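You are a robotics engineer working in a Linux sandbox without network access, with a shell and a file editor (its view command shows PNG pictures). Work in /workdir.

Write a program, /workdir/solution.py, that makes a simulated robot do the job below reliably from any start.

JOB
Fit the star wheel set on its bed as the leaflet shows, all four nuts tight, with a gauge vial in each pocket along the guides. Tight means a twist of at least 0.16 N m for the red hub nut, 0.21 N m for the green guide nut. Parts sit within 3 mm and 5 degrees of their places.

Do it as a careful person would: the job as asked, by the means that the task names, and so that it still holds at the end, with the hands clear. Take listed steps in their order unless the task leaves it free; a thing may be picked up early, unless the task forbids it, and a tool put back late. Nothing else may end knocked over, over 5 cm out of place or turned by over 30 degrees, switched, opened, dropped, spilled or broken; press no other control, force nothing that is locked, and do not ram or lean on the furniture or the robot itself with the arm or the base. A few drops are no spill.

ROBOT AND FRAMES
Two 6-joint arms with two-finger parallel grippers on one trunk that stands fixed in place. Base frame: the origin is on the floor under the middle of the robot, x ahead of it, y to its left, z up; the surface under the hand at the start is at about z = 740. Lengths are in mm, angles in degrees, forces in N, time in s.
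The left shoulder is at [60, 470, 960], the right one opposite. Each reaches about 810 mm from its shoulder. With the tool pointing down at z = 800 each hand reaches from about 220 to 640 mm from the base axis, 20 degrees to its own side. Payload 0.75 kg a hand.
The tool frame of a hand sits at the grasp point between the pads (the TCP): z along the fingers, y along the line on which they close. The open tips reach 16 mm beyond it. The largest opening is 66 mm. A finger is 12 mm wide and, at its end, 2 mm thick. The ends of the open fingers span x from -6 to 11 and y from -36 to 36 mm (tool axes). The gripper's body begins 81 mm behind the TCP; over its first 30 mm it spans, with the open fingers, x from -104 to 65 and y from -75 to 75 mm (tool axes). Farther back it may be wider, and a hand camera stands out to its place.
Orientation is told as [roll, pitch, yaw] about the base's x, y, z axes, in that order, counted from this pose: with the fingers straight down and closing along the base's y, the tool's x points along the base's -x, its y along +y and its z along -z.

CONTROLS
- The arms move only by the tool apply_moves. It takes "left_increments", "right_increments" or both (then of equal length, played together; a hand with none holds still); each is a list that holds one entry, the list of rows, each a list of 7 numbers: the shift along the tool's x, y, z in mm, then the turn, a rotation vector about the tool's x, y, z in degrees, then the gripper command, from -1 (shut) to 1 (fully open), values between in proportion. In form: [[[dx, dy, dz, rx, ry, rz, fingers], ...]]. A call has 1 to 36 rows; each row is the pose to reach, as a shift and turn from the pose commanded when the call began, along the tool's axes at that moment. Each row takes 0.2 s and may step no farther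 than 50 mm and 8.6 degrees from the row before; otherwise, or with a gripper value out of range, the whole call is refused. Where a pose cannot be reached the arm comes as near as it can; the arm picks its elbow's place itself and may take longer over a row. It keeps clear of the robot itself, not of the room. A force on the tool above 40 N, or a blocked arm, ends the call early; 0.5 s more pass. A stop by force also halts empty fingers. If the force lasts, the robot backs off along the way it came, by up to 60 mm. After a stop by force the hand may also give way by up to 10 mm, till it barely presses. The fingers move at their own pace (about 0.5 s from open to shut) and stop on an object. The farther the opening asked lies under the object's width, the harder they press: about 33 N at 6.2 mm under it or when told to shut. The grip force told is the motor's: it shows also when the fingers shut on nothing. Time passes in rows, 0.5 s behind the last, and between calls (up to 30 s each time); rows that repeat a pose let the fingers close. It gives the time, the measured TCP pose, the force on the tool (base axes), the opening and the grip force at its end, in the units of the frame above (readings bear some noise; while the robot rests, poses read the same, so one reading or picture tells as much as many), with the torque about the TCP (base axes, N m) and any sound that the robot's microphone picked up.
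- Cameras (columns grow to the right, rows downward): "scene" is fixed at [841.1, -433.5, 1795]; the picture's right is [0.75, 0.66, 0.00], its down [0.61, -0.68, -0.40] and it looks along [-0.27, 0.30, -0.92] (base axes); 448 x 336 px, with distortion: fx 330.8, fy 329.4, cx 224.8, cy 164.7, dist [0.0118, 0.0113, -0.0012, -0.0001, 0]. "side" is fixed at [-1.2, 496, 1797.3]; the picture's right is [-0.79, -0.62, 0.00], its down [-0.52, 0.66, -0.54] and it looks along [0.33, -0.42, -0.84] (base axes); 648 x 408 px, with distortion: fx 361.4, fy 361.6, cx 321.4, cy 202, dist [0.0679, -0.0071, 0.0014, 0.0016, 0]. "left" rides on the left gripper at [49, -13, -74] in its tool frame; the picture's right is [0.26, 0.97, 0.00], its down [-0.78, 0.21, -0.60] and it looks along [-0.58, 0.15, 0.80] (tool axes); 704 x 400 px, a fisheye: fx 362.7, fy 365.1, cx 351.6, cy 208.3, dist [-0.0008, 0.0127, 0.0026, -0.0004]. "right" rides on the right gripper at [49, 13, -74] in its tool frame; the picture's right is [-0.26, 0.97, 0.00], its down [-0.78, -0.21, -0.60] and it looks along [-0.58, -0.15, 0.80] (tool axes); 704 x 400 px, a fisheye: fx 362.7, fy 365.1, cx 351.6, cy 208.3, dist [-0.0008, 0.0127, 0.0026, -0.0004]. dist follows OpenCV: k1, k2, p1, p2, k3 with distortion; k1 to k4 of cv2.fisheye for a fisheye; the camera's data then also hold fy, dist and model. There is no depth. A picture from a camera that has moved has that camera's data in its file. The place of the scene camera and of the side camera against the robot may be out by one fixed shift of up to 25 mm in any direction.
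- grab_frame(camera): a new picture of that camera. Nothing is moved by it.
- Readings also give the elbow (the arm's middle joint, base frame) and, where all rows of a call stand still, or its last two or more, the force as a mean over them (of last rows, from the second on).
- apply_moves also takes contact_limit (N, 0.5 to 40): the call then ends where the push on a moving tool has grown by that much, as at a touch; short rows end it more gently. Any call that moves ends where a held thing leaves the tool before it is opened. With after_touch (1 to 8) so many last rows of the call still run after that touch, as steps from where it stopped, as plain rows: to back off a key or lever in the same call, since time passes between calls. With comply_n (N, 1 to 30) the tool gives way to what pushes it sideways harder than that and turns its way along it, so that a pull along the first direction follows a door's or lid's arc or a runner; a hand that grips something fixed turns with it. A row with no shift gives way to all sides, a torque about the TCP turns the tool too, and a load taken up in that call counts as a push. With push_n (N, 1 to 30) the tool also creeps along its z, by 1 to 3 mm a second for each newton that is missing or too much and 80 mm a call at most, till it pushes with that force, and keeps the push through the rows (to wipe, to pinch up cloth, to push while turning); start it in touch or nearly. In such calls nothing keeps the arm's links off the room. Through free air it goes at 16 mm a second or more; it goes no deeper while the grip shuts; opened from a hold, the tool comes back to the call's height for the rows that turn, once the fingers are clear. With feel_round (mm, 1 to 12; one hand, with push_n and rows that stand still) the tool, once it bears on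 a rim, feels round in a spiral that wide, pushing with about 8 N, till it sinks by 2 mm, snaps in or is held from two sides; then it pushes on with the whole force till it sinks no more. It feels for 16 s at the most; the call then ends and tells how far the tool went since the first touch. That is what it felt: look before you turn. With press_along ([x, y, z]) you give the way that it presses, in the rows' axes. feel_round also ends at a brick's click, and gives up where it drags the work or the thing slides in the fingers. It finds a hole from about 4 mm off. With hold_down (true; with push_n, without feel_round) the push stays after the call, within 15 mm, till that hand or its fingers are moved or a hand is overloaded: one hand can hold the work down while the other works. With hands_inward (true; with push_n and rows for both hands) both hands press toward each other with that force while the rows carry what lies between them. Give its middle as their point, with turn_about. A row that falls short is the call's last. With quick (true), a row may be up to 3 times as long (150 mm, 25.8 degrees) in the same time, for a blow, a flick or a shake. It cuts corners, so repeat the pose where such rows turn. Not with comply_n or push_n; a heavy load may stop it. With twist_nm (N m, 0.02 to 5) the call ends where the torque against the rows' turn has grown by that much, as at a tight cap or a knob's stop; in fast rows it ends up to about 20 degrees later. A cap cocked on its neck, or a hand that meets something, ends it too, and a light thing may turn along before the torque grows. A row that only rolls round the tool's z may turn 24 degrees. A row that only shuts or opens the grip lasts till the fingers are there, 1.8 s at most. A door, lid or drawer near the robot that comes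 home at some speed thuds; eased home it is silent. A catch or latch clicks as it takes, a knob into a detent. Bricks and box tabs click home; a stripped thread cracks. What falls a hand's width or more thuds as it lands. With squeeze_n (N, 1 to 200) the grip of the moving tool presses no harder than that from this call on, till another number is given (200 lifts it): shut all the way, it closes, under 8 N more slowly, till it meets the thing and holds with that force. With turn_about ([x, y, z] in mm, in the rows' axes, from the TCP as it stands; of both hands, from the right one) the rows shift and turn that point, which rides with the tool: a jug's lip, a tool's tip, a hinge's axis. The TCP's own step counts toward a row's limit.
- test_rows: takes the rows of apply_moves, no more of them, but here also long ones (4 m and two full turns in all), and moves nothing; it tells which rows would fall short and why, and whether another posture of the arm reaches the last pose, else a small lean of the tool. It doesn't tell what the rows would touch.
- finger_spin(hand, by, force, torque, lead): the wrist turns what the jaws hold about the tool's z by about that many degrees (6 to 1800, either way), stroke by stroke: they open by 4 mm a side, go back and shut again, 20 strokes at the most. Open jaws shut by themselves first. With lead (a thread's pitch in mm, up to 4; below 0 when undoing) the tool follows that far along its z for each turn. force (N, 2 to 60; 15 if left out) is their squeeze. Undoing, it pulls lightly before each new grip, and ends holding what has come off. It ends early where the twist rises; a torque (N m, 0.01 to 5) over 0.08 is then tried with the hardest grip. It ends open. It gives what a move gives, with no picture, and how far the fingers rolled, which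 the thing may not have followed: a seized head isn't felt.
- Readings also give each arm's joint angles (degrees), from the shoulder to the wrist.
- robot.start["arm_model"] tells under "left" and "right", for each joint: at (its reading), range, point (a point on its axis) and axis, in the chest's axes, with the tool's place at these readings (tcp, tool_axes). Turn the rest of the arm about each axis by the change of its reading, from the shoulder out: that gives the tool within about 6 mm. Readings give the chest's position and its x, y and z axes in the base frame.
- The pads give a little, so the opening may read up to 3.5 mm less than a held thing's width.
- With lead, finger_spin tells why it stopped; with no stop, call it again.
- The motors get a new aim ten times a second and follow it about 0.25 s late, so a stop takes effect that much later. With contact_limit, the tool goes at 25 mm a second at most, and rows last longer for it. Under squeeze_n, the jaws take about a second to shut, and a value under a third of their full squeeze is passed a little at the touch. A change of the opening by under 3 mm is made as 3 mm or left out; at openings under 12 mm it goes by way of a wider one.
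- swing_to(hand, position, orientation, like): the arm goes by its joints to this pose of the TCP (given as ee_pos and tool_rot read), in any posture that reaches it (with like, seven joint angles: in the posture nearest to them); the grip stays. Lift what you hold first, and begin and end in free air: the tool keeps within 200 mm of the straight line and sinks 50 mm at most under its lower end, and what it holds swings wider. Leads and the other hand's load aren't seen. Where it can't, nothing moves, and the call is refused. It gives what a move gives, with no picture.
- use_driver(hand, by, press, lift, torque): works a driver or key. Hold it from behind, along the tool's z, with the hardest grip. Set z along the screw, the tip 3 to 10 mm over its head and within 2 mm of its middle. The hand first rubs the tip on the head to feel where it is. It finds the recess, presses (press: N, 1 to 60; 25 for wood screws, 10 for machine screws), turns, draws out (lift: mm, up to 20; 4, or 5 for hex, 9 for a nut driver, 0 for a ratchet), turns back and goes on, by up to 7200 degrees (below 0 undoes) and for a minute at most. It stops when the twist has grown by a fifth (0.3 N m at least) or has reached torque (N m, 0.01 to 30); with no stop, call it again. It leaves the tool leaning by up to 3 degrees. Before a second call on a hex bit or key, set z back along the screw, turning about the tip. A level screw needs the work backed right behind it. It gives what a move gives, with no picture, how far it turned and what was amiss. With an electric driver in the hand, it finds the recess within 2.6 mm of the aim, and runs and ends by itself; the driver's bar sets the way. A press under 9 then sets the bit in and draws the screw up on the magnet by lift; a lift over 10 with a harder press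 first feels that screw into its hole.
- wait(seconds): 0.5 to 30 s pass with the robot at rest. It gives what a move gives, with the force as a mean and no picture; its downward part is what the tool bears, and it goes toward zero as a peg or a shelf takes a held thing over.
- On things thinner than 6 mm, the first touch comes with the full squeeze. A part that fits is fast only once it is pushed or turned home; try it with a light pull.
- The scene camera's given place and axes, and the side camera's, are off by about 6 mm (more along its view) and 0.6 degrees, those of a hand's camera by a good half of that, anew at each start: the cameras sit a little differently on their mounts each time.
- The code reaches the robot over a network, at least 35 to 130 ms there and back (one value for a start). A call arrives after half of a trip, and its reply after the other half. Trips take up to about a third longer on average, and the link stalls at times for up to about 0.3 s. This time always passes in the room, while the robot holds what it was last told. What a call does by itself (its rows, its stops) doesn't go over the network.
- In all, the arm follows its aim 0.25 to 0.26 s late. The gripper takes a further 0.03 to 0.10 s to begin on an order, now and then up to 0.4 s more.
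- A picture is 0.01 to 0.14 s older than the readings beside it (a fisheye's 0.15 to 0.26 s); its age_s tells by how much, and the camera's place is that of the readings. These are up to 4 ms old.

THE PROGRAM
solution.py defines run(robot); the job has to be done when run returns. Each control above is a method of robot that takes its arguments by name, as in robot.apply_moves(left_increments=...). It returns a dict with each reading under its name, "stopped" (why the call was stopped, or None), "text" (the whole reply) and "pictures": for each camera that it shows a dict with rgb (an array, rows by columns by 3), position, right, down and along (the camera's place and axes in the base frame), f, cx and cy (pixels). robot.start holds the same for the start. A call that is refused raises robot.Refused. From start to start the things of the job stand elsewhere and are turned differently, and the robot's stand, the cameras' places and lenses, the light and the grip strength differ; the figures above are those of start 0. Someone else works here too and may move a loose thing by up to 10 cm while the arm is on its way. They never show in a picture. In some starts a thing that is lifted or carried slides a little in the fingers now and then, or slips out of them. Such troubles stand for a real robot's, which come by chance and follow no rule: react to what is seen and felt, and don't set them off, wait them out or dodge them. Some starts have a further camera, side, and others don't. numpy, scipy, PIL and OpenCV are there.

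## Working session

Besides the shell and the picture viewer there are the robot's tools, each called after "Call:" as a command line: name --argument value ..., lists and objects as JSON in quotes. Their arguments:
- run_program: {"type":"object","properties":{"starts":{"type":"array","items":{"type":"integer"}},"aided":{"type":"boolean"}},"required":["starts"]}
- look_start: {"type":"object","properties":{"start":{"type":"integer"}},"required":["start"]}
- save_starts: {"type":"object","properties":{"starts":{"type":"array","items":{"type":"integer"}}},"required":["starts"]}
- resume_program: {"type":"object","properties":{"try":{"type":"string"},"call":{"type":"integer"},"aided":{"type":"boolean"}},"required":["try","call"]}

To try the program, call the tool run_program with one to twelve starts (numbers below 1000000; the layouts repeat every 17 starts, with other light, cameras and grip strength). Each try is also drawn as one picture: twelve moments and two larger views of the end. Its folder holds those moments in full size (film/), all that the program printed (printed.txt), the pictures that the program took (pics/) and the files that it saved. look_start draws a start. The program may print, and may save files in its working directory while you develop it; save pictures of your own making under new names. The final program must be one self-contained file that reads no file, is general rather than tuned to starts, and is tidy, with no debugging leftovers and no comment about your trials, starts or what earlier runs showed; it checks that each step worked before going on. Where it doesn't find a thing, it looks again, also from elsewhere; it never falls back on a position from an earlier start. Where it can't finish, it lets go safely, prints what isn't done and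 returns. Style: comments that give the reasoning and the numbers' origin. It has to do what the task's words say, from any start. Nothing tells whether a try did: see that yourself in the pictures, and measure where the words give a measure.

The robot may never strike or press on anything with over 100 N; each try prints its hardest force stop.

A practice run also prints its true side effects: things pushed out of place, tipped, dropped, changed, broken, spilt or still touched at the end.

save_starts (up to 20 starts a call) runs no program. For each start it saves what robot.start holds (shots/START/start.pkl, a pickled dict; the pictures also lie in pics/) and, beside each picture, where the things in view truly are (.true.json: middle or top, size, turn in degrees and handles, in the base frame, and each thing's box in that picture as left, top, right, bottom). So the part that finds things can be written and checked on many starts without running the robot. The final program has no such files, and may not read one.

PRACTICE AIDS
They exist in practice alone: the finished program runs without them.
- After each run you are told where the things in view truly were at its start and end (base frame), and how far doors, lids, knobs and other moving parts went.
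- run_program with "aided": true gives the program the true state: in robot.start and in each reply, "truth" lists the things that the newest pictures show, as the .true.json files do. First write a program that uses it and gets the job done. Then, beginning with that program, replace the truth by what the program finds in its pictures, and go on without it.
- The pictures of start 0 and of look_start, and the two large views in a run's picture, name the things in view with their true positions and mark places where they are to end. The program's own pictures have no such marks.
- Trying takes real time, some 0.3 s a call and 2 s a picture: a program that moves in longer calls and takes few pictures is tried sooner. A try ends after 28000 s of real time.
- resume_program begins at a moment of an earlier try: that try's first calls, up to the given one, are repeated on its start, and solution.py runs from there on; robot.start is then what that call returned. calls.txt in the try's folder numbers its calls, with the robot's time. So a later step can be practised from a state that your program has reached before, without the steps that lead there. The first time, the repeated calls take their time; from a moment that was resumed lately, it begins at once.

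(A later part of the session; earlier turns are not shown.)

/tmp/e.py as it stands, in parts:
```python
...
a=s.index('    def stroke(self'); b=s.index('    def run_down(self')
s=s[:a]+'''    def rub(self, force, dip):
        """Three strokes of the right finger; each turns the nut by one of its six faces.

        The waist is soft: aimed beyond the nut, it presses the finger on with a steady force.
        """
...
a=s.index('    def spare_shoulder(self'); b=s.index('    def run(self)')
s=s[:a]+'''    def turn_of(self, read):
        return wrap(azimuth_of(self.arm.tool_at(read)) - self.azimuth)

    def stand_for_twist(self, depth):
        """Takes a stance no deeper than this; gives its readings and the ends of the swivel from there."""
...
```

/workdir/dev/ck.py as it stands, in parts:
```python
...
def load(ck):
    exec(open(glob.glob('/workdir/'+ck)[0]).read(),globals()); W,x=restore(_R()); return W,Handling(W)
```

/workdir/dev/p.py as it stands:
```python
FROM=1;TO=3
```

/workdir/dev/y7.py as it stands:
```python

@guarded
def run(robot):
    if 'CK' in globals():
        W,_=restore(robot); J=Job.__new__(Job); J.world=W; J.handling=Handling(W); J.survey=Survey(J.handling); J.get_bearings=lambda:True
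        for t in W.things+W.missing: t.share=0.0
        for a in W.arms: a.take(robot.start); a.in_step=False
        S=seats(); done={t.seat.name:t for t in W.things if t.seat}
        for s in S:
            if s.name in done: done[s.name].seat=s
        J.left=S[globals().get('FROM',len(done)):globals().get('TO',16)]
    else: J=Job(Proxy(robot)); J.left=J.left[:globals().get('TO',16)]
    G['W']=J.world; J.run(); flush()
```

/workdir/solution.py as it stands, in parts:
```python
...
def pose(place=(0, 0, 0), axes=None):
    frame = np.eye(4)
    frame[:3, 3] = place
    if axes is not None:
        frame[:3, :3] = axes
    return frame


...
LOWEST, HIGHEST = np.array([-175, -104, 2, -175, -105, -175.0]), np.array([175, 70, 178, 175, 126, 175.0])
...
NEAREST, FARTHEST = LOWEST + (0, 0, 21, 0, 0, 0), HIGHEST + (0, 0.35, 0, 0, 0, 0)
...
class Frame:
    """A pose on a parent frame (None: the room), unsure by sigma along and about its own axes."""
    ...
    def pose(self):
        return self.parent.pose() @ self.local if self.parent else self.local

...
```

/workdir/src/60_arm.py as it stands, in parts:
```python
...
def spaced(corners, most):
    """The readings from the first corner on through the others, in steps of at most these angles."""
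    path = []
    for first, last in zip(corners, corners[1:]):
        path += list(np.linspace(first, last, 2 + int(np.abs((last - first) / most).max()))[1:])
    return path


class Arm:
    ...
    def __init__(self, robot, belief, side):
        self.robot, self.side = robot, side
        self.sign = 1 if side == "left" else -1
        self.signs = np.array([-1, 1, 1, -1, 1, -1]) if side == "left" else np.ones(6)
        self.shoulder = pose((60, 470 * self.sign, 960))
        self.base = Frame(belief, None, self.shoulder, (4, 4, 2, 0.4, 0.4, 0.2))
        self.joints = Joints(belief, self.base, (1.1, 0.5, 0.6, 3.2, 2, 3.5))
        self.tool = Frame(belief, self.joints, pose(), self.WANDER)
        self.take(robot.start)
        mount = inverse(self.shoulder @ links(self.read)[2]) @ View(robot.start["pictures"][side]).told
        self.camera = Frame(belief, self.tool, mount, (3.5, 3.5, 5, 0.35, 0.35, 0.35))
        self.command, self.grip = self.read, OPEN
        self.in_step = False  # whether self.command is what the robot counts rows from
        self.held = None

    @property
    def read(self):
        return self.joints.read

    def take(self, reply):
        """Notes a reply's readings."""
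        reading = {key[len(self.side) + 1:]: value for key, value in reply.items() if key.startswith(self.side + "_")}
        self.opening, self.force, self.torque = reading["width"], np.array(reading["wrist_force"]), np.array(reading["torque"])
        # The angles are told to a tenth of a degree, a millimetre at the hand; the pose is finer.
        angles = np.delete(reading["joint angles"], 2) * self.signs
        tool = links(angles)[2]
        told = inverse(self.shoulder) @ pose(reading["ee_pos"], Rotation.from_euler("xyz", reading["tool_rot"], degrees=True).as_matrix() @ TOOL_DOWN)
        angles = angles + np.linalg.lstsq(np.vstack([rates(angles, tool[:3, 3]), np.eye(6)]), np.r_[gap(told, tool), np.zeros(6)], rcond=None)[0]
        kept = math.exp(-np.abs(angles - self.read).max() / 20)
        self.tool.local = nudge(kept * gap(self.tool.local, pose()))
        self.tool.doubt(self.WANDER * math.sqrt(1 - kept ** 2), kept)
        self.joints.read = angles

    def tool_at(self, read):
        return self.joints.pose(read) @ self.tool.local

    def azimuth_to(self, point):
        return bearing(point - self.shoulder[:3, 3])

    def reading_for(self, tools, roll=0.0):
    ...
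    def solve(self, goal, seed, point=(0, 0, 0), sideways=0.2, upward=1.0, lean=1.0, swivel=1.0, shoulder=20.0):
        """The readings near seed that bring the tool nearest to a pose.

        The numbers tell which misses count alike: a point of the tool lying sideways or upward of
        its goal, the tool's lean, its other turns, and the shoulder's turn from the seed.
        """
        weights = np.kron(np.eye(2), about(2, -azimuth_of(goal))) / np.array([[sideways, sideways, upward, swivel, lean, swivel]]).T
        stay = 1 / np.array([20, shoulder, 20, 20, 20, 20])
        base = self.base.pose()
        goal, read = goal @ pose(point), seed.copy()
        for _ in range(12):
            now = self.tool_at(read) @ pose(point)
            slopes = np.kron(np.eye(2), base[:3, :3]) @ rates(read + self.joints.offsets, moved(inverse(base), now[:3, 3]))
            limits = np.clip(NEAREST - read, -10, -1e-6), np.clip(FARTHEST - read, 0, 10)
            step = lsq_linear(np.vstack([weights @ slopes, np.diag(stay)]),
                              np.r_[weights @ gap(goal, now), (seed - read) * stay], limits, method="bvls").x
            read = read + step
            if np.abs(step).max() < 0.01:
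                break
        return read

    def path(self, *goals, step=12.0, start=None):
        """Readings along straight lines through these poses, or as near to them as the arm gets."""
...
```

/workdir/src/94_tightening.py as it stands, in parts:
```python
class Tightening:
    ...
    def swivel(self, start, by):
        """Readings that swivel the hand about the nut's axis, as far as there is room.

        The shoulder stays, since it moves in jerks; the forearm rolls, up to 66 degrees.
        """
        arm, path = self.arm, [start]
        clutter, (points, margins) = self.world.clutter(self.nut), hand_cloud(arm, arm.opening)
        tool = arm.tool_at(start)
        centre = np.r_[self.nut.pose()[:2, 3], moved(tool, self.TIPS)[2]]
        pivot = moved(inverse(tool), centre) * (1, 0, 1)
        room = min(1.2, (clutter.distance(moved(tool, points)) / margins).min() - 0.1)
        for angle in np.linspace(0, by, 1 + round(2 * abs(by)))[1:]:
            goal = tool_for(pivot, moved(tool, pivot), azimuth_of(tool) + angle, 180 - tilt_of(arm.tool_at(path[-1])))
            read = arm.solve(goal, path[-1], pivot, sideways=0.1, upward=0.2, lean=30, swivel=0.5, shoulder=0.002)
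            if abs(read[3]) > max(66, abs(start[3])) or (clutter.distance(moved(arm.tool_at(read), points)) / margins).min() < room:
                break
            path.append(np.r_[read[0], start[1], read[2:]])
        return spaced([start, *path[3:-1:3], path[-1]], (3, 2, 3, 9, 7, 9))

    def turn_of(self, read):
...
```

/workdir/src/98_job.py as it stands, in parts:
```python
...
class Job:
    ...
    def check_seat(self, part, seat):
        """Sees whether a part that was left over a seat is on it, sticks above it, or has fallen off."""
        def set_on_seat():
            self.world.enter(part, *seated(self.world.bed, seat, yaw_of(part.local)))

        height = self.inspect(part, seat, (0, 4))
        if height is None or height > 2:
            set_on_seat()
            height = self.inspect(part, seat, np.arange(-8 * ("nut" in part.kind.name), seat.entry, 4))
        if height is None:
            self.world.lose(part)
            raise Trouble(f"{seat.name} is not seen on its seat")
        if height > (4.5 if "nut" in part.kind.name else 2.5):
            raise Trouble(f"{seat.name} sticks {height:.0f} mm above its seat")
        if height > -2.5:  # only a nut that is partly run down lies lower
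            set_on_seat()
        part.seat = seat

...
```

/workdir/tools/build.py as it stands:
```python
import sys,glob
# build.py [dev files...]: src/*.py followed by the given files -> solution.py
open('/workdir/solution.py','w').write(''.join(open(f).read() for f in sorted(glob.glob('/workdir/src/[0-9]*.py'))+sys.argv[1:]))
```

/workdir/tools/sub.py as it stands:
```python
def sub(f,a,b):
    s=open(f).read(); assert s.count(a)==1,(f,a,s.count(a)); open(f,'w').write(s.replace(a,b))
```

```bash
cd /workdir; awk '/THREAD.*middle spacer/{p=1} p{print} /TROUBLE/{if(p)exit}' runs/054_start138/out.txt | grep -v "look" | cut -c1-150 | head -60
```

```text
THREAD n271 t392 the middle spacer entry 38.0 l T4 g52 (699,32) L56 a-2 h28 c6.9 q[71, 32, -7, 19]
     n272 rel [0.4 1.1 70.9] tilt [-4.0 -0.0] lag -0.75 q1 67.1 f [-7.1 4.3 1.0] w 18.7
       > rel [0.9 1.4 71.0] tilt [-2.8 0.2] top 71.0 TRUE [0.0 1.0 71.0] 2
     n277 rel [-2.7 -0.6 41.3] tilt [-3.3 -0.2] lag -1.15 q1 67.9 f [4.2 -1.8 1.0] w 18.7
       > rel [-2.5 -0.7 40.3] tilt [-3.6 -0.4] top 40.3 TRUE [-4.0 -1.9 40.0] 2
     n282 rel [-0.3 -0.7 36.8] tilt [-4.4 0.1] lag -0.70 q1 69.0 f [-6.0 3.7 2.1] w 18.7
     n283 rel [-0.3 -0.2 35.6] tilt [-4.5 0.0] lag -0.41 q1 69.0 f [-2.7 1.2 2.1] w 18.7
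     n284 rel [3.0 -0.1 50.2] tilt [-4.8 -0.2] lag 0.57 q1 68.7 f [-14.4 9.4 3.4] w 18.7
     n285 rel [2.9 1.1 46.8] tilt [-5.1 -0.2] lag 1.08 q1 68.9 f [-6.9 3.9 3.5] w 18.7
     n286 rel [4.9 0.2 52.1] tilt [-5.5 -0.3] lag 1.04 q1 68.9 f [-3.2 0.4 3.8] w 18.7
     n287 rel [4.9 0.3 49.8] tilt [-6.0 0.1] lag 1.07 q1 68.9 f [-11.5 5.7 3.7] w 18.7
     n288 rel [5.6 0.1 48.8] tilt [-6.5 0.1] lag 0.93 q1 69.0 f [-2.7 0.9 4.3] w 18.7
     n289 rel [4.9 0.4 61.4] tilt [-6.2 0.2] lag -3.48 q1 67.5 f [11.0 -6.5 -2.7] w 18.7
       > rel [4.7 0.7 61.7] tilt [-5.9 0.1] top 61.7 TRUE [3.4 -0.3 61.0] 5
     n294 rel [-3.5 0.4 47.7] tilt [-4.1 -0.4] lag -3.42 q1 66.4 f [10.6 -5.7 -3.2] w 18.7
       > rel [-4.0 0.3 47.3] tilt [-4.3 -0.4] top 47.3 TRUE [-5.2 -0.3 47.0] 3
     n299 rel [-2.8 -1.0 37.1] tilt [-4.0 0.0] lag -0.55 q1 67.9 f [-11.3 5.7 3.3] w 18.7
     n300 rel [-2.0 2.1 37.1] tilt [-4.3 -0.2] lag -0.28 q1 68.1 f [-8.9 6.2 3.0] w 18.7
     n301 rel [-0.8 -0.5 35.9] tilt [-4.2 0.1] lag -0.36 q1 68.8 f [-10.0 4.4 4.5] w 18.7
     n302 rel [-0.6 0.3 35.6] tilt [-4.1 0.0] lag -0.21 q1 69.0 f [-11.4 6.0 2.9] w 18.7
     n303 rel [1.2 -0.4 40.5] tilt [-4.6 -0.1] lag 0.33 q1 69.0 f [-11.3 6.8 2.9] w 18.7
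     n304 rel [1.7 0.2 42.7] tilt [-4.7 -0.1] lag 1.03 q1 68.9 f [-14.8 7.6 4.2] w 18.7
     n305 rel [5.7 -0.1 54.8] tilt [-5.7 -0.1] lag 1.17 q1 68.8 f [-2.3 0.8 3.4] w 18.7
     n306 rel [4.4 0.2 49.1] tilt [-5.6 0.1] lag 1.07 q1 68.9 f [-9.2 4.4 3.4] w 18.7
     n307 rel [6.2 0.1 51.3] tilt [-6.3 0.0] lag 0.97 q1 69.0 f [-2.8 1.5 4.0] w 18.7
     n308 rel [7.0 0.0 50.1] tilt [-7.1 -0.3] lag 0.95 q1 69.0 f [-2.8 0.9 3.4] w 18.7
     n309 rel [7.2 -0.2 49.5] tilt [-7.4 -0.1] lag 0.95 q1 69.0 f [-12.1 6.3 4.5] w 18.7
     n310 rel [6.9 2.1 62.1] tilt [-7.1 0.1] lag -3.72 q1 67.7 f [9.8 -5.5 -4.2] w 18.7
       > rel [6.8 2.0 62.7] tilt [-7.5 0.1] top 62.7 TRUE [5.8 1.4 62.0] 6
     n315 rel [-5.5 -0.5 46.9] tilt [-3.8 -0.1] lag -3.51 q1 66.2 f [10.6 -7.2 -3.7] w 18.7
       > rel [-6.0 -0.3 46.2] tilt [-3.3 0.0] top 46.2 TRUE [-6.8 -1.5 46.0] 2
     n320 rel [-3.8 0.4 38.7] tilt [-4.4 -0.2] lag -0.32 q1 67.2 f [-2.1 1.8 1.2] w 18.7
     n321 rel [-3.0 0.1 37.0] tilt [-4.5 0.1] lag -0.18 q1 67.7 f [-7.4 4.3 4.0] w 18.7
     n322 rel [-2.6 -0.1 37.0] tilt [-4.5 0.1] lag 0.15 q1 67.8 f [-2.3 1.2 4.8] w 18.7
     n323 rel [-1.3 0.2 35.9] tilt [-4.1 0.2] lag -0.20 q1 68.7 f [-2.3 1.4 3.9] w 18.7
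     n324 rel [-0.9 -0.1 34.5] tilt [-4.5 -0.2] lag -0.14 q1 68.8 f [-3.8 0.4 1.5] w 18.7
     n325 rel [-1.1 -0.5 35.8] tilt [-3.8 0.1] lag 0.12 q1 69.0 f [-12.5 6.6 2.9] w 18.7
     n326 rel [0.8 -0.2 40.1] tilt [-4.6 -0.0] lag 0.76 q1 68.9 f [-14.3 8.6 3.2] w 18.7
     n327 rel [3.7 -0.1 49.6] tilt [-5.2 -0.0] lag 1.12 q1 68.8 f [-5.6 2.5 2.8] w 18.7
     n328 rel [4.3 -0.2 52.1] tilt [-5.3 -0.1] lag 1.25 q1 68.7 f [-15.5 8.7 3.9] w 18.7
     n329 rel [4.6 0.7 49.2] tilt [-5.8 -0.1] lag 1.07 q1 68.9 f [-10.2 5.1 3.4] w 18.7
     n330 rel [6.2 -0.7 51.6] tilt [-6.5 -0.1] lag 1.06 q1 68.9 f [-3.5 2.4 3.0] w 18.7
     n331 rel [6.9 1.1 49.4] tilt [-7.3 -0.1] lag 0.91 q1 69.0 f [-0.4 0.7 2.8] w 18.7
     n332 rel [7.9 1.3 49.7] tilt [-8.0 -0.0] lag 0.87 q1 69.1 f [-1.4 1.0 3.3] w 18.7
     n333 rel [8.3 0.2 49.4] tilt [-8.4 -0.5] lag 0.90 q1 69.1 f [-13.6 6.2 3.6] w 18.7
     n334 rel [7.4 1.9 61.6] tilt [-8.1 -0.5] lag -3.46 q1 67.5 f [10.8 -6.1 -2.9] w 18.7
       > rel [8.5 1.7 62.4] tilt [-11.8 -0.7] top 62.4 TRUE [6.4 0.6 62.0] 11
     n339 rel [-4.4 0.1 47.5] tilt [-4.1 -0.0] lag -0.80 q1 68.4 f [-11.2 6.4 1.8] w 18.7
       > rel [-4.3 0.7 48.5] tilt [-4.5 -0.1] top 48.5 TRUE [-5.2 -0.3 48.0] 3
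     n344 rel [-1.8 0.5 52.2] tilt [-5.5 -0.1] lag 0.96 q1 68.5 f [-11.8 7.7 3.2] w 18.7
     n345 rel [-0.4 -1.4 53.3] tilt [-5.9 -0.1] lag 1.35 q1 68.6 f [-2.4 1.3 3.2] w 18.7
     n346 rel [0.1 0.9 53.2] tilt [-6.3 -0.1] lag 1.38 q1 68.6 f [-5.1 2.0 4.4] w 18.7
     n347 rel [1.9 -1.0 56.8] tilt [-6.9 -0.3] lag 1.36 q1 68.6 f [-4.8 2.3 4.4] w 18.7
     n348 rel [2.5 1.0 54.6] tilt [-7.5 0.1] lag 1.28 q1 68.7 f [-5.5 3.0 3.5] w 18.7
     n349 rel [2.3 0.1 53.1] tilt [-7.6 -0.1] lag 1.33 q1 68.6 f [-7.9 4.5 3.9] w 18.7
     n350 rel [3.3 0.2 52.9] tilt [-8.2 -0.3] lag 1.26 q1 68.7 f [-8.6 5.5 2.4] w 18.7
     n351 rel [4.6 -0.6 53.2] tilt [-8.8 -0.2] lag 1.14 q1 68.8 f [-2.8 0.7 2.7] w 18.7
     n352 rel [5.3 1.6 53.6] tilt [-9.3 -0.3] lag 1.17 q1 68.8 f [-13.3 8.0 4.2] w 18.7
     n353 rel [6.3 -0.2 52.3] tilt [-10.0 -0.1] lag 1.09 q1 68.9 f [-7.2 4.6 4.2] w 18.7
     n354 rel [6.5 -0.2 50.4] tilt [-10.4 -0.4] lag 1.05 q1 68.9 f [-9.5 5.0 4.1] w 18.7
```

```bash
cd /workdir; cat /tmp/mv.py; python /tmp/mv.py runs/054_start138 277 310 | cut -c1-200
```

```text
import pickle,sys,numpy as np
np.set_printoptions(precision=1,suppress=True,linewidth=200)
f=open(sys.argv[1]+'/moves.pkl','rb'); a,b=map(int,sys.argv[2:4])
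while True:
    try: n,side,before,read,cmd,held,force,tq,op,seat=pickle.load(f)
    except EOFError: break
    if a<=n<=b: print(n,side[0],'read',read,'cmd-read',cmd-read,'F',force)
277 l read [-33.5  67.9  36.3  -6.   17.5   0.6] cmd-read [-0.  -1.1  0.7 -1.1 -1.   0.9] F [ 4.2 -1.8  1. ]
282 l read [-33.3  69.   35.7  -8.9  16.3   3.3] cmd-read [ 0.1 -0.7 -0.1  0.2 -0.9 -0.2] F [-6.   3.7  2.1]
283 l read [-33.3  69.   35.9  -8.5  15.9   3. ] cmd-read [ 0.1 -0.4 -1.   0.6  0.5 -0.7] F [-2.7  1.2  2.1]
284 l read [-33.5  68.7  33.9  -6.5  17.8   0.9] cmd-read [ 0.2  0.6 -0.2 -1.3 -0.5  1.2] F [-14.4   9.4   3.4]
285 l read [-33.3  68.9  34.3  -7.3  17.    1.8] cmd-read [ 0.2  1.1 -1.  -0.9  0.2  0.8] F [-6.9  3.9  3.5]
286 l read [-33.4  68.9  33.5  -7.3  17.3   1.9] cmd-read [ 0.2  1.  -0.2 -0.8 -0.4  0.6] F [-3.2  0.4  3.8]
287 l read [-33.2  68.9  34.3  -9.2  16.1   3.6] cmd-read [ 0.   1.1 -0.6  1.1 -0.2 -1.1] F [-11.5   5.7   3.7]
288 l read [-33.4  69.   34.5  -7.8  15.2   1.9] cmd-read [ 0.1  0.9 -0.5  0.2 -0.4 -0. ] F [-2.7  0.9  4.3]
289 l read [-33.3  67.5  34.9  -7.9  16.6   2.1] cmd-read [ 0.  -3.5 -0.   0.6 -0.1 -0.7] F [11.  -6.5 -2.7]
294 l read [-33.4  66.4  38.8  -6.8  15.7   1.5] cmd-read [-0.1 -3.4 -0.1 -0.9 -0.2  0.9] F [10.6 -5.7 -3.2]
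299 l read [-33.4  67.9  37.4  -8.4  15.9   2.9] cmd-read [ 0.1 -0.5 -0.1 -0.2 -1.1  0.1] F [-11.3   5.7   3.3]
300 l read [-33.3  68.1  37.3  -7.1  15.5   1.7] cmd-read [ 0.  -0.3 -0.7 -0.8 -0.1  0.6] F [-8.9  6.2  3. ]
301 l read [-33.3  68.8  36.1  -8.6  16.1   3.1] cmd-read [ 0.1 -0.4 -0.2  0.3 -0.3 -0.4] F [-10.    4.4   4.5]
302 l read [-33.3  69.   35.7  -7.6  16.3   2. ] cmd-read [ 0.1 -0.2 -0.5 -0.  -0.2 -0. ] F [-11.4   6.    2.9]
303 l read [-33.4  69.   35.1  -7.1  16.5   1.5] cmd-read [ 0.2  0.3 -0.6 -0.4 -0.1  0.4] F [-11.3   6.8   2.9]
304 l read [-33.3  68.9  34.9  -7.9  16.7   2.4] cmd-read [ 0.1  1.  -1.2  0.1  0.1 -0.3] F [-14.8   7.6   4.2]
305 l read [-33.4  68.8  33.3  -6.9  17.3   1.3] cmd-read [ 0.2  1.2 -1.  -0.4  0.2  0.4] F [-2.3  0.8  3.4]
306 l read [-33.3  68.9  34.2  -8.7  16.5   3.1] cmd-read [ 0.   1.1 -0.7  1.1 -0.2 -1.1] F [-9.2  4.4  3.4]
307 l read [-33.4  69.   34.   -7.7  15.8   2. ] cmd-read [ 0.1  1.  -0.2  0.4 -0.6 -0.3] F [-2.8  1.5  4. ]
308 l read [-33.4  69.   34.7  -7.7  14.3   2.3] cmd-read [ 0.1  0.9 -0.5  0.3 -0.3 -0.6] F [-2.8  0.9  3.4]
309 l read [-33.6  69.   35.1  -6.4  13.6   0.6] cmd-read [ 0.2  1.  -0.4 -0.9 -0.5  1.1] F [-12.1   6.3   4.5]
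310 l read [-33.4  67.7  35.   -6.2  15.2   0.2] cmd-read [ 0.  -3.7  0.5  0.2 -0.4 -0.1] F [ 9.8 -5.5 -4.2]
```

```bash
cd /workdir; awk '/THREAD.*middle green nut/{p=1} p{print} /SEATED.*middle green nut/{exit}' runs/054_start138/out.txt | grep -v "look" | sed 's/ f \[.*//' | cut -c1-130 | awk 'NR<=42 || /THREAD|TROUBLE|SEATED/'; echo; awk '/THREAD.*middle green nut/{p=1} p{print} /SEATED.*middle green nut/{exit}' runs/054_start146/out.txt | grep -v "look" | sed 's/ f \[.*//' | cut -c1-130
```

```text
THREAD n947 t1322 the middle green nut entry 8.5 l T4 g58 (699,31) L62 a1 h0 c3.5 q[70, 36, 2, 11]
     n948 rel [-0.5 0.9 40.7] tilt [-3.9 -0.3] lag -0.40 q1 65.4
       > rel [-0.4 0.8 41.1] tilt [-5.9 -0.4] top 41.1 TRUE [0.6 0.2 39.5] 1
     n953 rel [-1.8 0.5 17.4] tilt [-3.8 -0.2] lag -0.69 q1 68.6
       > rel [-1.0 0.5 17.6] tilt [-4.0 -0.2] top 17.6 TRUE [-0.2 -0.4 16.5] 3
     n958 rel [0.9 -0.7 19.4] tilt [-5.0 0.0] lag 0.44 q1 68.7
     n959 rel [2.2 -0.4 23.3] tilt [-5.4 0.1] lag 1.27 q1 68.7
     n960 rel [2.2 -0.4 19.7] tilt [-5.7 0.1] lag 1.12 q1 68.8
     n961 rel [3.7 -0.3 20.8] tilt [-6.5 0.0] lag 1.04 q1 68.9
     n962 rel [5.0 0.7 19.0] tilt [-7.5 0.0] lag 0.86 q1 69.1
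     n963 rel [5.8 0.2 19.7] tilt [-8.1 0.0] lag 0.88 q1 69.1
     n964 rel [7.1 -1.0 20.7] tilt [-9.0 0.1] lag 0.86 q1 69.1
     n965 rel [5.6 0.2 30.4] tilt [-8.5 -0.0] lag -3.56 q1 67.6
       > rel [5.2 0.0 31.3] tilt [-8.5 -0.1] top 31.3 TRUE [5.6 -0.0 29.5] 2
     n970 rel [-3.8 0.0 19.3] tilt [-4.0 0.1] lag -0.30 q1 67.5
       > rel [-3.4 0.2 18.0] tilt [-4.1 0.0] top 18.0 TRUE [-2.4 -0.7 16.5] 3
     n975 rel [-1.4 -0.2 12.1] tilt [-4.7 0.0] lag 0.02 q1 68.8
     n976 rel [-0.3 -1.1 15.8] tilt [-4.8 0.0] lag 0.78 q1 68.8
     n977 rel [-0.0 -0.2 16.3] tilt [-4.9 -0.2] lag 1.11 q1 68.8
     n978 rel [2.3 0.4 21.9] tilt [-5.7 0.1] lag 1.15 q1 68.8
     n979 rel [2.7 -0.8 20.3] tilt [-6.2 -0.1] lag 1.10 q1 68.9
     n980 rel [4.5 1.0 21.7] tilt [-7.1 -0.1] lag 0.97 q1 69.0
     n981 rel [4.1 -1.1 19.1] tilt [-7.4 -0.2] lag 1.00 q1 69.0
     n982 rel [4.8 0.3 18.4] tilt [-8.0 -0.1] lag 0.95 q1 69.0
     n983 rel [7.3 1.2 20.5] tilt [-9.5 -0.1] lag 0.82 q1 69.1
     n984 rel [7.8 -1.4 20.4] tilt [-10.0 0.2] lag 0.82 q1 69.1
     n985 rel [8.0 0.1 19.4] tilt [-10.4 -0.0] lag 0.80 q1 69.2
     n986 rel [7.7 1.0 31.2] tilt [-10.2 -0.0] lag -3.74 q1 67.8
       > rel [7.6 1.1 31.7] tilt [-10.2 -0.0] top 31.7 TRUE [7.8 0.2 29.5] 4
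     n991 rel [-4.1 -0.9 19.2] tilt [-4.3 -0.3] lag -3.64 q1 67.3
       > rel [-3.7 -1.7 20.4] tilt [-4.5 -0.2] top 20.4 TRUE [-2.7 -2.1 19.5] 2
     n996 rel [-4.1 -0.9 8.8] tilt [-4.2 0.2] lag -0.35 q1 68.4
     n997 rel [-2.9 -0.3 7.9] tilt [-4.4 -0.0] lag -0.16 q1 68.9
     n998 rel [-2.4 -0.9 10.3] tilt [-4.4 0.2] lag 0.34 q1 68.9
     n999 rel [-0.1 -0.8 17.7] tilt [-5.0 -0.3] lag 1.09 q1 68.8
     n1000 rel [1.1 0.9 22.1] tilt [-5.2 -0.3] lag 1.20 q1 68.8
     n1001 rel [1.5 0.8 18.6] tilt [-5.9 -0.1] lag 1.12 q1 68.8
     n1002 rel [2.8 -0.7 19.5] tilt [-6.5 -0.1] lag 1.03 q1 68.9
     n1003 rel [3.8 0.6 20.5] tilt [-7.2 -0.0] lag 1.03 q1 68.9
     n1004 rel [4.9 -0.2 20.7] tilt [-7.9 -0.1] lag 1.00 q1 69.0
     n1005 rel [5.8 0.2 20.1] tilt [-8.7 -0.1] lag 0.93 q1 69.0
     n1006 rel [6.7 -0.7 19.6] tilt [-9.3 -0.2] lag 0.83 q1 69.1
TROUBLE 1038 the middle green nut does not go on
THREAD n1072 t1498 the middle green nut entry 8.5 l T4 g58 (699,31) L62 a-2 h0 c3.5 q[69, 37, -12, 10]
TROUBLE 1163 the middle green nut does not go on
TROUBLE 1174 the left arm cannot go there: it found no way there; nothing moved
THREAD n1190 t1668 the middle green nut entry 8.5 l T0 g56 (699,31) L56 a-2 h0 c2.2 q[71, 31, -8, 21]
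  SEATED t1767 the middle green nut ([702.0, 30.0, 816.0], [803.0, 829.0], 23.0, 0)

THREAD n540 t731 the middle green nut entry 8.5 l T4 g58 (706,32) L62 a-0 h0 c3.4 q[69, 38, -2, 11]
     n541 rel [-0.9 0.2 42.1] tilt [-3.9 0.1] lag -0.16 q1 64.7
TROUBLE 543 the middle green nut has shifted in the fingers
TAKE n556 t765 green nut cost 4.5 p2.3 l T0 g62 (473,120) L62 a-4 h0 c0.0 q[43, 117, 7, -41] -> l T0 g62 (706,32) L62 a-2 h0 c2.2 
  hold err [0.4 0.4 -1.1] [-0.4 3.8 -1.1] w 24.6 truth ([468.0, 118.0, 856.0], [843.0, 869.0], -105.0, 0)
THREAD n570 t784 the middle green nut entry 8.5 l T4 g58 (706,32) L62 a0 h0 c3.4 q[70, 37, 2, 11]
     n571 rel [-0.3 -0.1 40.9] tilt [-4.0 -0.1] lag -0.44 q1 65.1
TROUBLE 573 the middle green nut has shifted in the fingers
TAKE n586 t818 green nut cost 6.0 p2.9 l T0 g62 (466,130) L62 a-0 h0 c0.7 q[42, 120, -1, -43] -> l T0 g62 (706,31) L62 a1 h0 c2.5 
  hold err [1.4 0.2 0.6] [-0.3 2.8 -1.0] w 24.6 truth ([460.0, 128.0, 857.0], [844.0, 870.0], -101.0, 0)
THREAD n602 t839 the middle green nut entry 8.5 l T4 g59 (706,32) L63 a3 h0 c3.6 q[70, 38, 23, 11]
     n604 rel [4.5 1.2 94.8] tilt [-7.7 0.4] lag -0.02 q1 60.7
     n605 rel [-0.2 1.3 42.1] tilt [-4.0 -0.3] lag -0.35 q1 65.0
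       > rel [-0.3 1.2 41.7] tilt [-3.9 -0.4] top 41.7 TRUE [0.6 0.1 40.5] 0
     n610 rel [-2.8 0.4 17.6] tilt [-3.9 0.0] lag -0.19 q1 66.6
       > rel [-0.7 0.5 16.0] tilt [-3.7 0.1] top 16.0 TRUE [-1.6 -0.0 15.5] 1
     n615 rel [-0.8 0.9 7.8] tilt [-4.4 0.0] lag -0.10 q1 67.5
     n616 rel [-0.5 -0.1 3.8] tilt [-4.3 -0.2] lag -0.19 q1 68.1
       > rel [-0.0 0.3 2.7] tilt [-4.3 -0.2] top 2.7 TRUE [-1.6 -0.1 2.5] 1
  LET GO
  INSPECT [-0.2 -0.0 0.8 0.0 -0.1]
  SEATED t872 the middle green nut ([701.0, 30.0, 816.0], [803.0, 829.0], -93.0, 0)
```

```bash
cd /workdir; ls runs/054_start146/pics | head -8; ls runs/054_start146/pics | wc -l; ls runs | head -30; cat runs/054_start146/printed.txt | cut -c1-200 | tail -5; ls runs/054_start138/ck_*; cat /tmp/tw4.py
```

```text
000_left.json
000_left.png
000_right.json
000_right.png
000_scene.json
000_scene.png
000_side.json
000_side.png
640
002_start1
003_start0
004_start0
005_start0
006_start0
007_start0
008_start0
009_start1
009_start2
009_start3
010_start1
012_start0
013_start0
014_start0
015_start0
016_start0
017_start0
018_start0
019_start1
020_start17
020_start18
020_start19
020_start21
020_start23
020_start24
020_start25
020_start26
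020_start27
020_start28
021_start0
n836 the left arm was stopped: stopped in row 5 (left hand): the force on the tool passed its limit at 58 N (the readings are from after the stop); the commanded pose is now the measured one
n860 the left arm was stopped: stopped in row 14 (left hand): the force on the tool passed its limit at 57 N (the readings are from after the stop); the commanded pose is now the measured one
n872 the left arm was stopped: stopped in row 9 (left hand): the force on the tool passed its limit at 52 N (the readings are from after the stop); the commanded pose is now the measured one
n884 the left arm was stopped: stopped in row 11 (left hand): the force on the tool passed its limit at 54 N (the readings are from after the stop); the commanded pose is now the measured one
n934 the left arm was stopped: stopped in row 12 (left hand): the force on the tool passed its limit at 52 N (the readings are from after the stop); the commanded pose is now the measured one
runs/054_start138/ck_on10_1646.txt
runs/054_start138/ck_on11_1824.txt
runs/054_start138/ck_on8_1270.txt
runs/054_start138/ck_on9_1489.txt
runs/054_start138/ck_s0_82.txt
runs/054_start138/ck_s10_1602.txt
runs/054_start138/ck_s11_1786.txt
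runs/054_start138/ck_s12_1929.txt
runs/054_start138/ck_s13_1980.txt
runs/054_start138/ck_s14_2026.txt
runs/054_start138/ck_s15_2120.txt
runs/054_start138/ck_s16_2275.txt
runs/054_start138/ck_s1_128.txt
runs/054_start138/ck_s2_181.txt
runs/054_start138/ck_s3_228.txt
runs/054_start138/ck_s4_673.txt
runs/054_start138/ck_s5_742.txt
runs/054_start138/ck_s6_787.txt
runs/054_start138/ck_s7_886.txt
runs/054_start138/ck_s8_929.txt
runs/054_start138/ck_s9_1450.txt
import glob,re,sys
w=lambda a,p=360:(a+p/2)%p-p/2
R={}
for f in sorted(sum([glob.glob(f'runs/{r}_start*/out.txt') for r in sys.argv[1:]],[])):
    idx=-1; cur=None
    for l in open(f).read().split('\n'):
        m=re.match(r'\s+SEATED t\d+ the (.*) nut \(\[.*\], \[.*\], (\S+), ',l)
        if m: y0=float(m[2]); name=m[1]; cur=[]; R.setdefault(name,[]).append((f[5:8]+'/'+f[14:17],cur))
        if cur is None: continue
        m=re.match(r'TIGHT n\d+ .* stance (\(.*?\)).*, (\S+)\)$',l)
        if m and name.startswith('middle'): cur.append(m[1].replace(' ',''))
        m=re.match(r'\s+(EMB|shut|end|wrench \w+) \[(\S+) (\S+) (\S+)\] a(\S+) ph(\S+) y(\S+) w(\S+)',l)
        if m:
            o=w(float(m[7])-y0)
            if m[1]=='EMB': e=m; (len(cur)<3 and not any('@' in c for c in cur)) and cur.append(f'@{o:.0f}')
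            if m[1]=='end': cur.append(f'T{e[6]}>{m[6]}:{o:.0f}')
            if m[1].startswith('wrench'): cur.append(f'W{float(e[2]):.0f},{float(m[4]):.0f}:{o:.0f}')
        if 'TROUBLE' in l: cur.append('!'+l.split()[-1][:6] if 'force' not in l else '!F')
        if 'TIGHTENED' in l: cur.append('= '+l.split()[-1]); cur=None
for k in R:
    print(k)
    for n,c in R[k]: print(n,' '.join(c))
```

```bash
cd /workdir; ls runs/054_start146/pics | sed 's/^[0-9]*_//' | sort | uniq -c; ls runs/054_start146/pics | tail -4; python - <<'E'
import json,glob
f=sorted(glob.glob('/workdir/runs/054_start146/pics/*.json'))[-1]; print(f); print(json.dumps(json.load(open(f)))[:900])
E
cat tools/sub.py
```

```text
    204 left.json
    204 left.png
    114 right.json
    114 right.png
      1 scene.json
      1 scene.png
      1 side.json
      1 side.png
975_left.json
975_left.png
986_left.json
986_left.png
/workdir/runs/054_start146/pics/986_left.json
{"position": [576.2, 99.1, 876.2], "right": [0.4103, 0.8927, -0.1867], "down": [0.1455, 0.138, 0.9797], "along": [0.9003, -0.4291, -0.0733], "f": 362.7, "cx": 351.6, "cy": 208.3, "fy": 365.1, "dist": [-0.0008, 0.0127, 0.0026, -0.0004], "model": "fisheye", "age_s": 0.235}
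def sub(f,a,b):
    s=open(f).read(); assert s.count(a)==1,(f,a,s.count(a)); open(f,'w').write(s.replace(a,b))
```

```bash
cd /workdir; PYTHONPATH=tools python - <<'E'
from sub import sub
f='src/60_arm.py'
sub(f,"""        self.tool = Frame(belief, self.joints, pose(), self.WANDER)
        self.take(robot.start)
""","""        self.tool = Frame(belief, self.joints, pose(), self.WANDER)
        self.held = None
        self.take(robot.start)
""")
sub(f,"""        self.in_step = False  # whether self.command is what the robot counts rows from
        self.held = None
""","""        self.in_step = False  # whether self.command is what the robot counts rows from
""")
sub(f,"""        self.joints.read = angles

""","""        self.joints.read = angles
        # Sent to its end with a part, the shoulder may stick short of it; the other joints then make up for that.
        if not self.held:
            self.farthest = FARTHEST.copy()
        elif self.command[1] > HIGHEST[1] - 0.1:
            self.farthest[1] = angles[1]

""")
sub(f,"np.clip(FARTHEST - read, 0, 10)","np.clip(self.farthest - read, 0, 10)")
f='src/94_tightening.py'
sub(f,"""        return spaced([start, *path[3:-1:3], path[-1]], (3, 2, 3, 9, 7, 9))
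""","""        return spaced([start, *path[1:-1], path[-1]], (1, 2, 1, 3, 2.5, 3))
""")
sub(f,"""        The shoulder stays, since it moves in jerks; the forearm rolls, up to 66 degrees.
""","""        The shoulder stays, since it moves in jerks; the forearm rolls, up to 66 degrees.  The steps
        are short, since a stop by force comes a row or two late.
""")
f='src/98_job.py'
sub(f,"""        if height > (4.5 if "nut" in part.kind.name else 2.5):
""","""        # The height of a slim part is told less well; but a vial can only catch on a wheel, 22 mm up.
        if height > {"vial": 8, "red nut": 4.5, "green nut": 4.5}.get(part.kind.name, 2.5):
""")
sub('dev/y7.py',"for a in W.arms: a.take(robot.start)","for a in W.arms: a.farthest=FARTHEST.copy(); a.take(robot.start)")
E
echo "FROM=3;TO=4" > dev/p.py; python tools/build.py dev/h.py runs/054_start138/ck_s3_228.txt dev/spy.py dev/p.py dev/y7.py; python -c "import ast;ast.parse(open('solution.py').read())"
```

```text
(no output)
```

Call:
resume_program --try "054_start138" --call 228 --aided true

```text
start 138: the program ran to its end; ended at 448 s after 87 calls; force stops 0; side effects: none; picture: runs/055_start138/film.png
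truly, at the start (base frame, mm): shaft collar middle [372.0, -394.0, 746.0], turned 147.0 degrees; star wheel middle [701.0, -208.0, 751.0], turned -75.0 degrees; curved guide middle [572.0, 274.0, 745.0], turned -92.0 degrees; star wheel middle [672.0, -354.0, 751.0], turned -141.0 degrees; curved guide middle [725.0, 305.0, 745.0], turned -89.0 degrees; post spacer middle [560.0, -148.0, 746.0], turned -178.0 degrees; post spacer middle [474.0, -159.0, 746.0], turned 88.0 degrees; post spacer middle [514.0, -270.0, 746.0], turned 13.0 degrees; gauge vial middle [520.0, -207.0, 771.0], turned -124.0 degrees; gauge vial middle [353.0, 273.0, 771.0], turned 54.0 degrees; gauge vial middle [387.0, -216.0, 771.0], turned -93.0 degrees; gauge vial middle [516.0, -435.0, 771.0], turned 109.0 degrees; red hub nut middle [382.0, 87.0, 753.0], turned -94.0 degrees; green guide nut middle [405.0, 445.0, 753.0], turned -54.0 degrees; green guide nut middle [468.0, 64.0, 753.0], turned -7.0 degrees; green guide nut middle [349.0, 193.0, 753.0], turned -72.0 degrees
truly, at the end (base frame, mm): shaft collar middle [614.0, 30.0, 758.0], turned -133.0 degrees; star wheel middle [701.0, -208.0, 751.0], turned -75.0 degrees; curved guide middle [572.0, 274.0, 745.0], turned -92.0 degrees; star wheel middle [614.0, 30.0, 775.0], turned -90.0 degrees; curved guide middle [657.0, 29.0, 769.0], turned -90.0 degrees; post spacer middle [560.0, -148.0, 746.0], turned -178.0 degrees; post spacer middle [702.0, 30.0, 780.0], turned 144.0 degrees; post spacer middle [514.0, -270.0, 746.0], turned 13.0 degrees; gauge vial middle [520.0, -207.0, 771.0], turned -124.0 degrees; gauge vial middle [353.0, 273.0, 771.0], turned 54.0 degrees; gauge vial middle [387.0, -216.0, 771.0], turned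 -93.0 degrees; gauge vial middle [516.0, -435.0, 771.0], turned 109.0 degrees; red hub nut middle [382.0, 87.0, 753.0], turned -94.0 degrees; green guide nut middle [405.0, 445.0, 753.0], turned -54.0 degrees; green guide nut middle [468.0, 64.0, 753.0], turned -7.0 degrees; green guide nut middle [349.0, 193.0, 753.0], turned -72.0 degrees
```

```bash
cd /workdir; awk '/THREAD.*middle spacer/{p=1} p{print}' runs/055_start138/out.txt | grep -v "look" | sed 's/ f \[.*//' | cut -c1-130 | head -50; echo "FROM=8;TO=9" > dev/p.py; python tools/build.py dev/h.py runs/054_start148/ck_on8_545.txt dev/spy.py dev/p.py dev/y7.py
```

```text
THREAD n272 t395 the middle spacer entry 38.0 l T8 g51 (699,32) L59 a-1 h14 c7.0 q[71, 37, -10, 11]
     n273 rel [-0.7 -0.2 70.6] tilt [-7.9 0.2] lag -0.24 q1 64.4
       > rel [-0.1 0.1 70.7] tilt [-7.1 0.1] top 70.7 TRUE [-1.0 -1.0 70.0] 5
     n278 rel [-2.1 0.7 48.1] tilt [-7.9 0.1] lag -0.36 q1 65.8
       > rel [-2.1 1.5 47.2] tilt [-7.8 -0.1] top 47.2 TRUE [-3.6 0.9 46.0] 6
     n283 rel [-1.4 0.4 36.2] tilt [-8.1 0.0] lag -0.15 q1 67.3
     n284 rel [-0.4 -0.2 34.0] tilt [-8.2 -0.0] lag -0.22 q1 67.8
       > rel [-0.0 0.3 33.2] tilt [-7.9 -0.0] top 33.2 TRUE [-1.6 -0.2 33.0] 7
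     n289 rel [0.3 0.0 32.1] tilt [-8.2 0.0] lag -0.42 q1 68.1
       > rel [-0.9 0.1 31.6] tilt [-2.2 0.1] top 31.6 TRUE [-1.0 -1.0 31.0] 7
     n294 rel [-0.5 0.7 20.5] tilt [-7.6 -1.1] lag 0.32 q1 69.0
       > rel [0.1 0.4 20.2] tilt [-8.1 -0.5] top 20.2 TRUE [-1.0 -1.0 20.0] 9
     n299 rel [-0.9 0.4 19.3] tilt [-8.2 -0.4] lag 0.42 q1 68.8
     n300 rel [-1.1 -0.4 12.7] tilt [-8.1 -0.4] lag -0.12 q1 69.7
     n301 rel [-0.4 -1.3 11.4] tilt [-7.7 -0.1] lag -0.16 q1 70.1
     n302 rel [0.1 1.7 10.7] tilt [-6.3 -0.7] lag -0.52 q1 70.5
       > rel [-0.6 3.6 8.9] tilt [-6.1 -0.7] top 8.9 TRUE [-1.0 -1.0 10.0] 4
  LET GO
  INSPECT [-0.1 -0.2 0.2 -0.0 -0.1]
  SEATED t444 the middle spacer ([702.0, 30.0, 780.0], [774.0, 786.0], 144.0, 0)
checkpoint s4 314
REVIEW []
```

Call:
resume_program --try "054_start148" --call 545 --aided true

```text
start 148: the program ran to its end; ended at 1117 s after 197 calls; force stops 6, the hardest at 62 N; side effects: none; picture: runs/056_start148/film.png
truly, at the start (base frame, mm): shaft collar middle [397.0, -308.0, 746.0], turned 38.0 degrees; star wheel middle [698.0, -206.0, 751.0], turned -83.0 degrees; curved guide middle [586.0, 295.0, 745.0], turned -90.0 degrees; star wheel middle [723.0, -396.0, 751.0], turned 2.0 degrees; curved guide middle [728.0, 319.0, 745.0], turned -90.0 degrees; post spacer middle [476.0, -22.0, 746.0], turned -148.0 degrees; post spacer middle [520.0, -430.0, 746.0], turned -166.0 degrees; post spacer middle [517.0, -260.0, 746.0], turned 122.0 degrees; gauge vial middle [388.0, 257.0, 771.0], turned 62.0 degrees; gauge vial middle [355.0, 135.0, 771.0], turned -115.0 degrees; gauge vial middle [467.0, 207.0, 771.0], turned -93.0 degrees; gauge vial middle [432.0, 112.0, 771.0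], turned 28.0 degrees; red hub nut middle [589.0, -448.0, 753.0], turned 12.0 degrees; green guide nut middle [424.0, 317.0, 753.0], turned -146.0 degrees; green guide nut middle [426.0, 43.0, 753.0], turned 147.0 degrees; green guide nut middle [327.0, 307.0, 753.0], turned 150.0 degrees
truly, at the end (base frame, mm): star wheel middle [614.0, 30.0, 775.0], turned -90.0 degrees; curved guide middle [656.0, 30.0, 791.0], turned -90.0 degrees; star wheel middle [614.0, 30.0, 797.0], turned 0.0 degrees; curved guide middle [657.0, 30.0, 769.0], turned -90.0 degrees; post spacer middle [615.0, 117.0, 780.0], turned -104.0 degrees; post spacer middle [614.0, -57.0, 780.0], turned 107.0 degrees; gauge vial middle [388.0, 257.0, 771.0], turned 62.0 degrees; gauge vial middle [355.0, 135.0, 771.0], turned -115.0 degrees; gauge vial middle [467.0, 207.0, 771.0], turned -93.0 degrees; gauge vial middle [432.0, 112.0, 771.0], turned 28.0 degrees; red hub nut middle [589.0, -448.0, 753.0], turned 12.0 degrees; green guide nut middle [702.0, 30.0, 809.0], turned -56.0 degrees; green guide nut middle [426.0, 43.0, 753.0], turned 147.0 degrees; green guide nut middle [327.0, 307.0, 753.0], turned 150.0 degrees
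n640 the left arm was stopped: stopped in row 12 (left hand): the force on the tool passed its limit at 62 N (the readings are from after the stop); the commanded pose is now the measured one
n678 the left arm was stopped: stopped in row 11 (left hand): the force on the tool passed its limit at 62 N (the readings are from after the stop); the commanded pose is now the measured one
n690 the left arm was stopped: stopped in row 16 (left hand): the force on the tool passed its limit at 45 N (the readings are from after the stop); the commanded pose is now the measured one
n704 the left arm was stopped: stopped in row 21 (left hand): the force on the tool passed its limit at 42 N (the readings are from after the stop); the commanded pose is now the measured one
n717 the left arm was stopped: stopped in row 21 (left hand): the force on the tool passed its limit at 42 N (the readings are from after the stop); the commanded pose is now the measured one
n730 the left arm was stopped: stopped in row 26 (left hand): the force on the tool passed its limit at 42 N (the readings are from after the stop); the commanded pose is now the measured one
```

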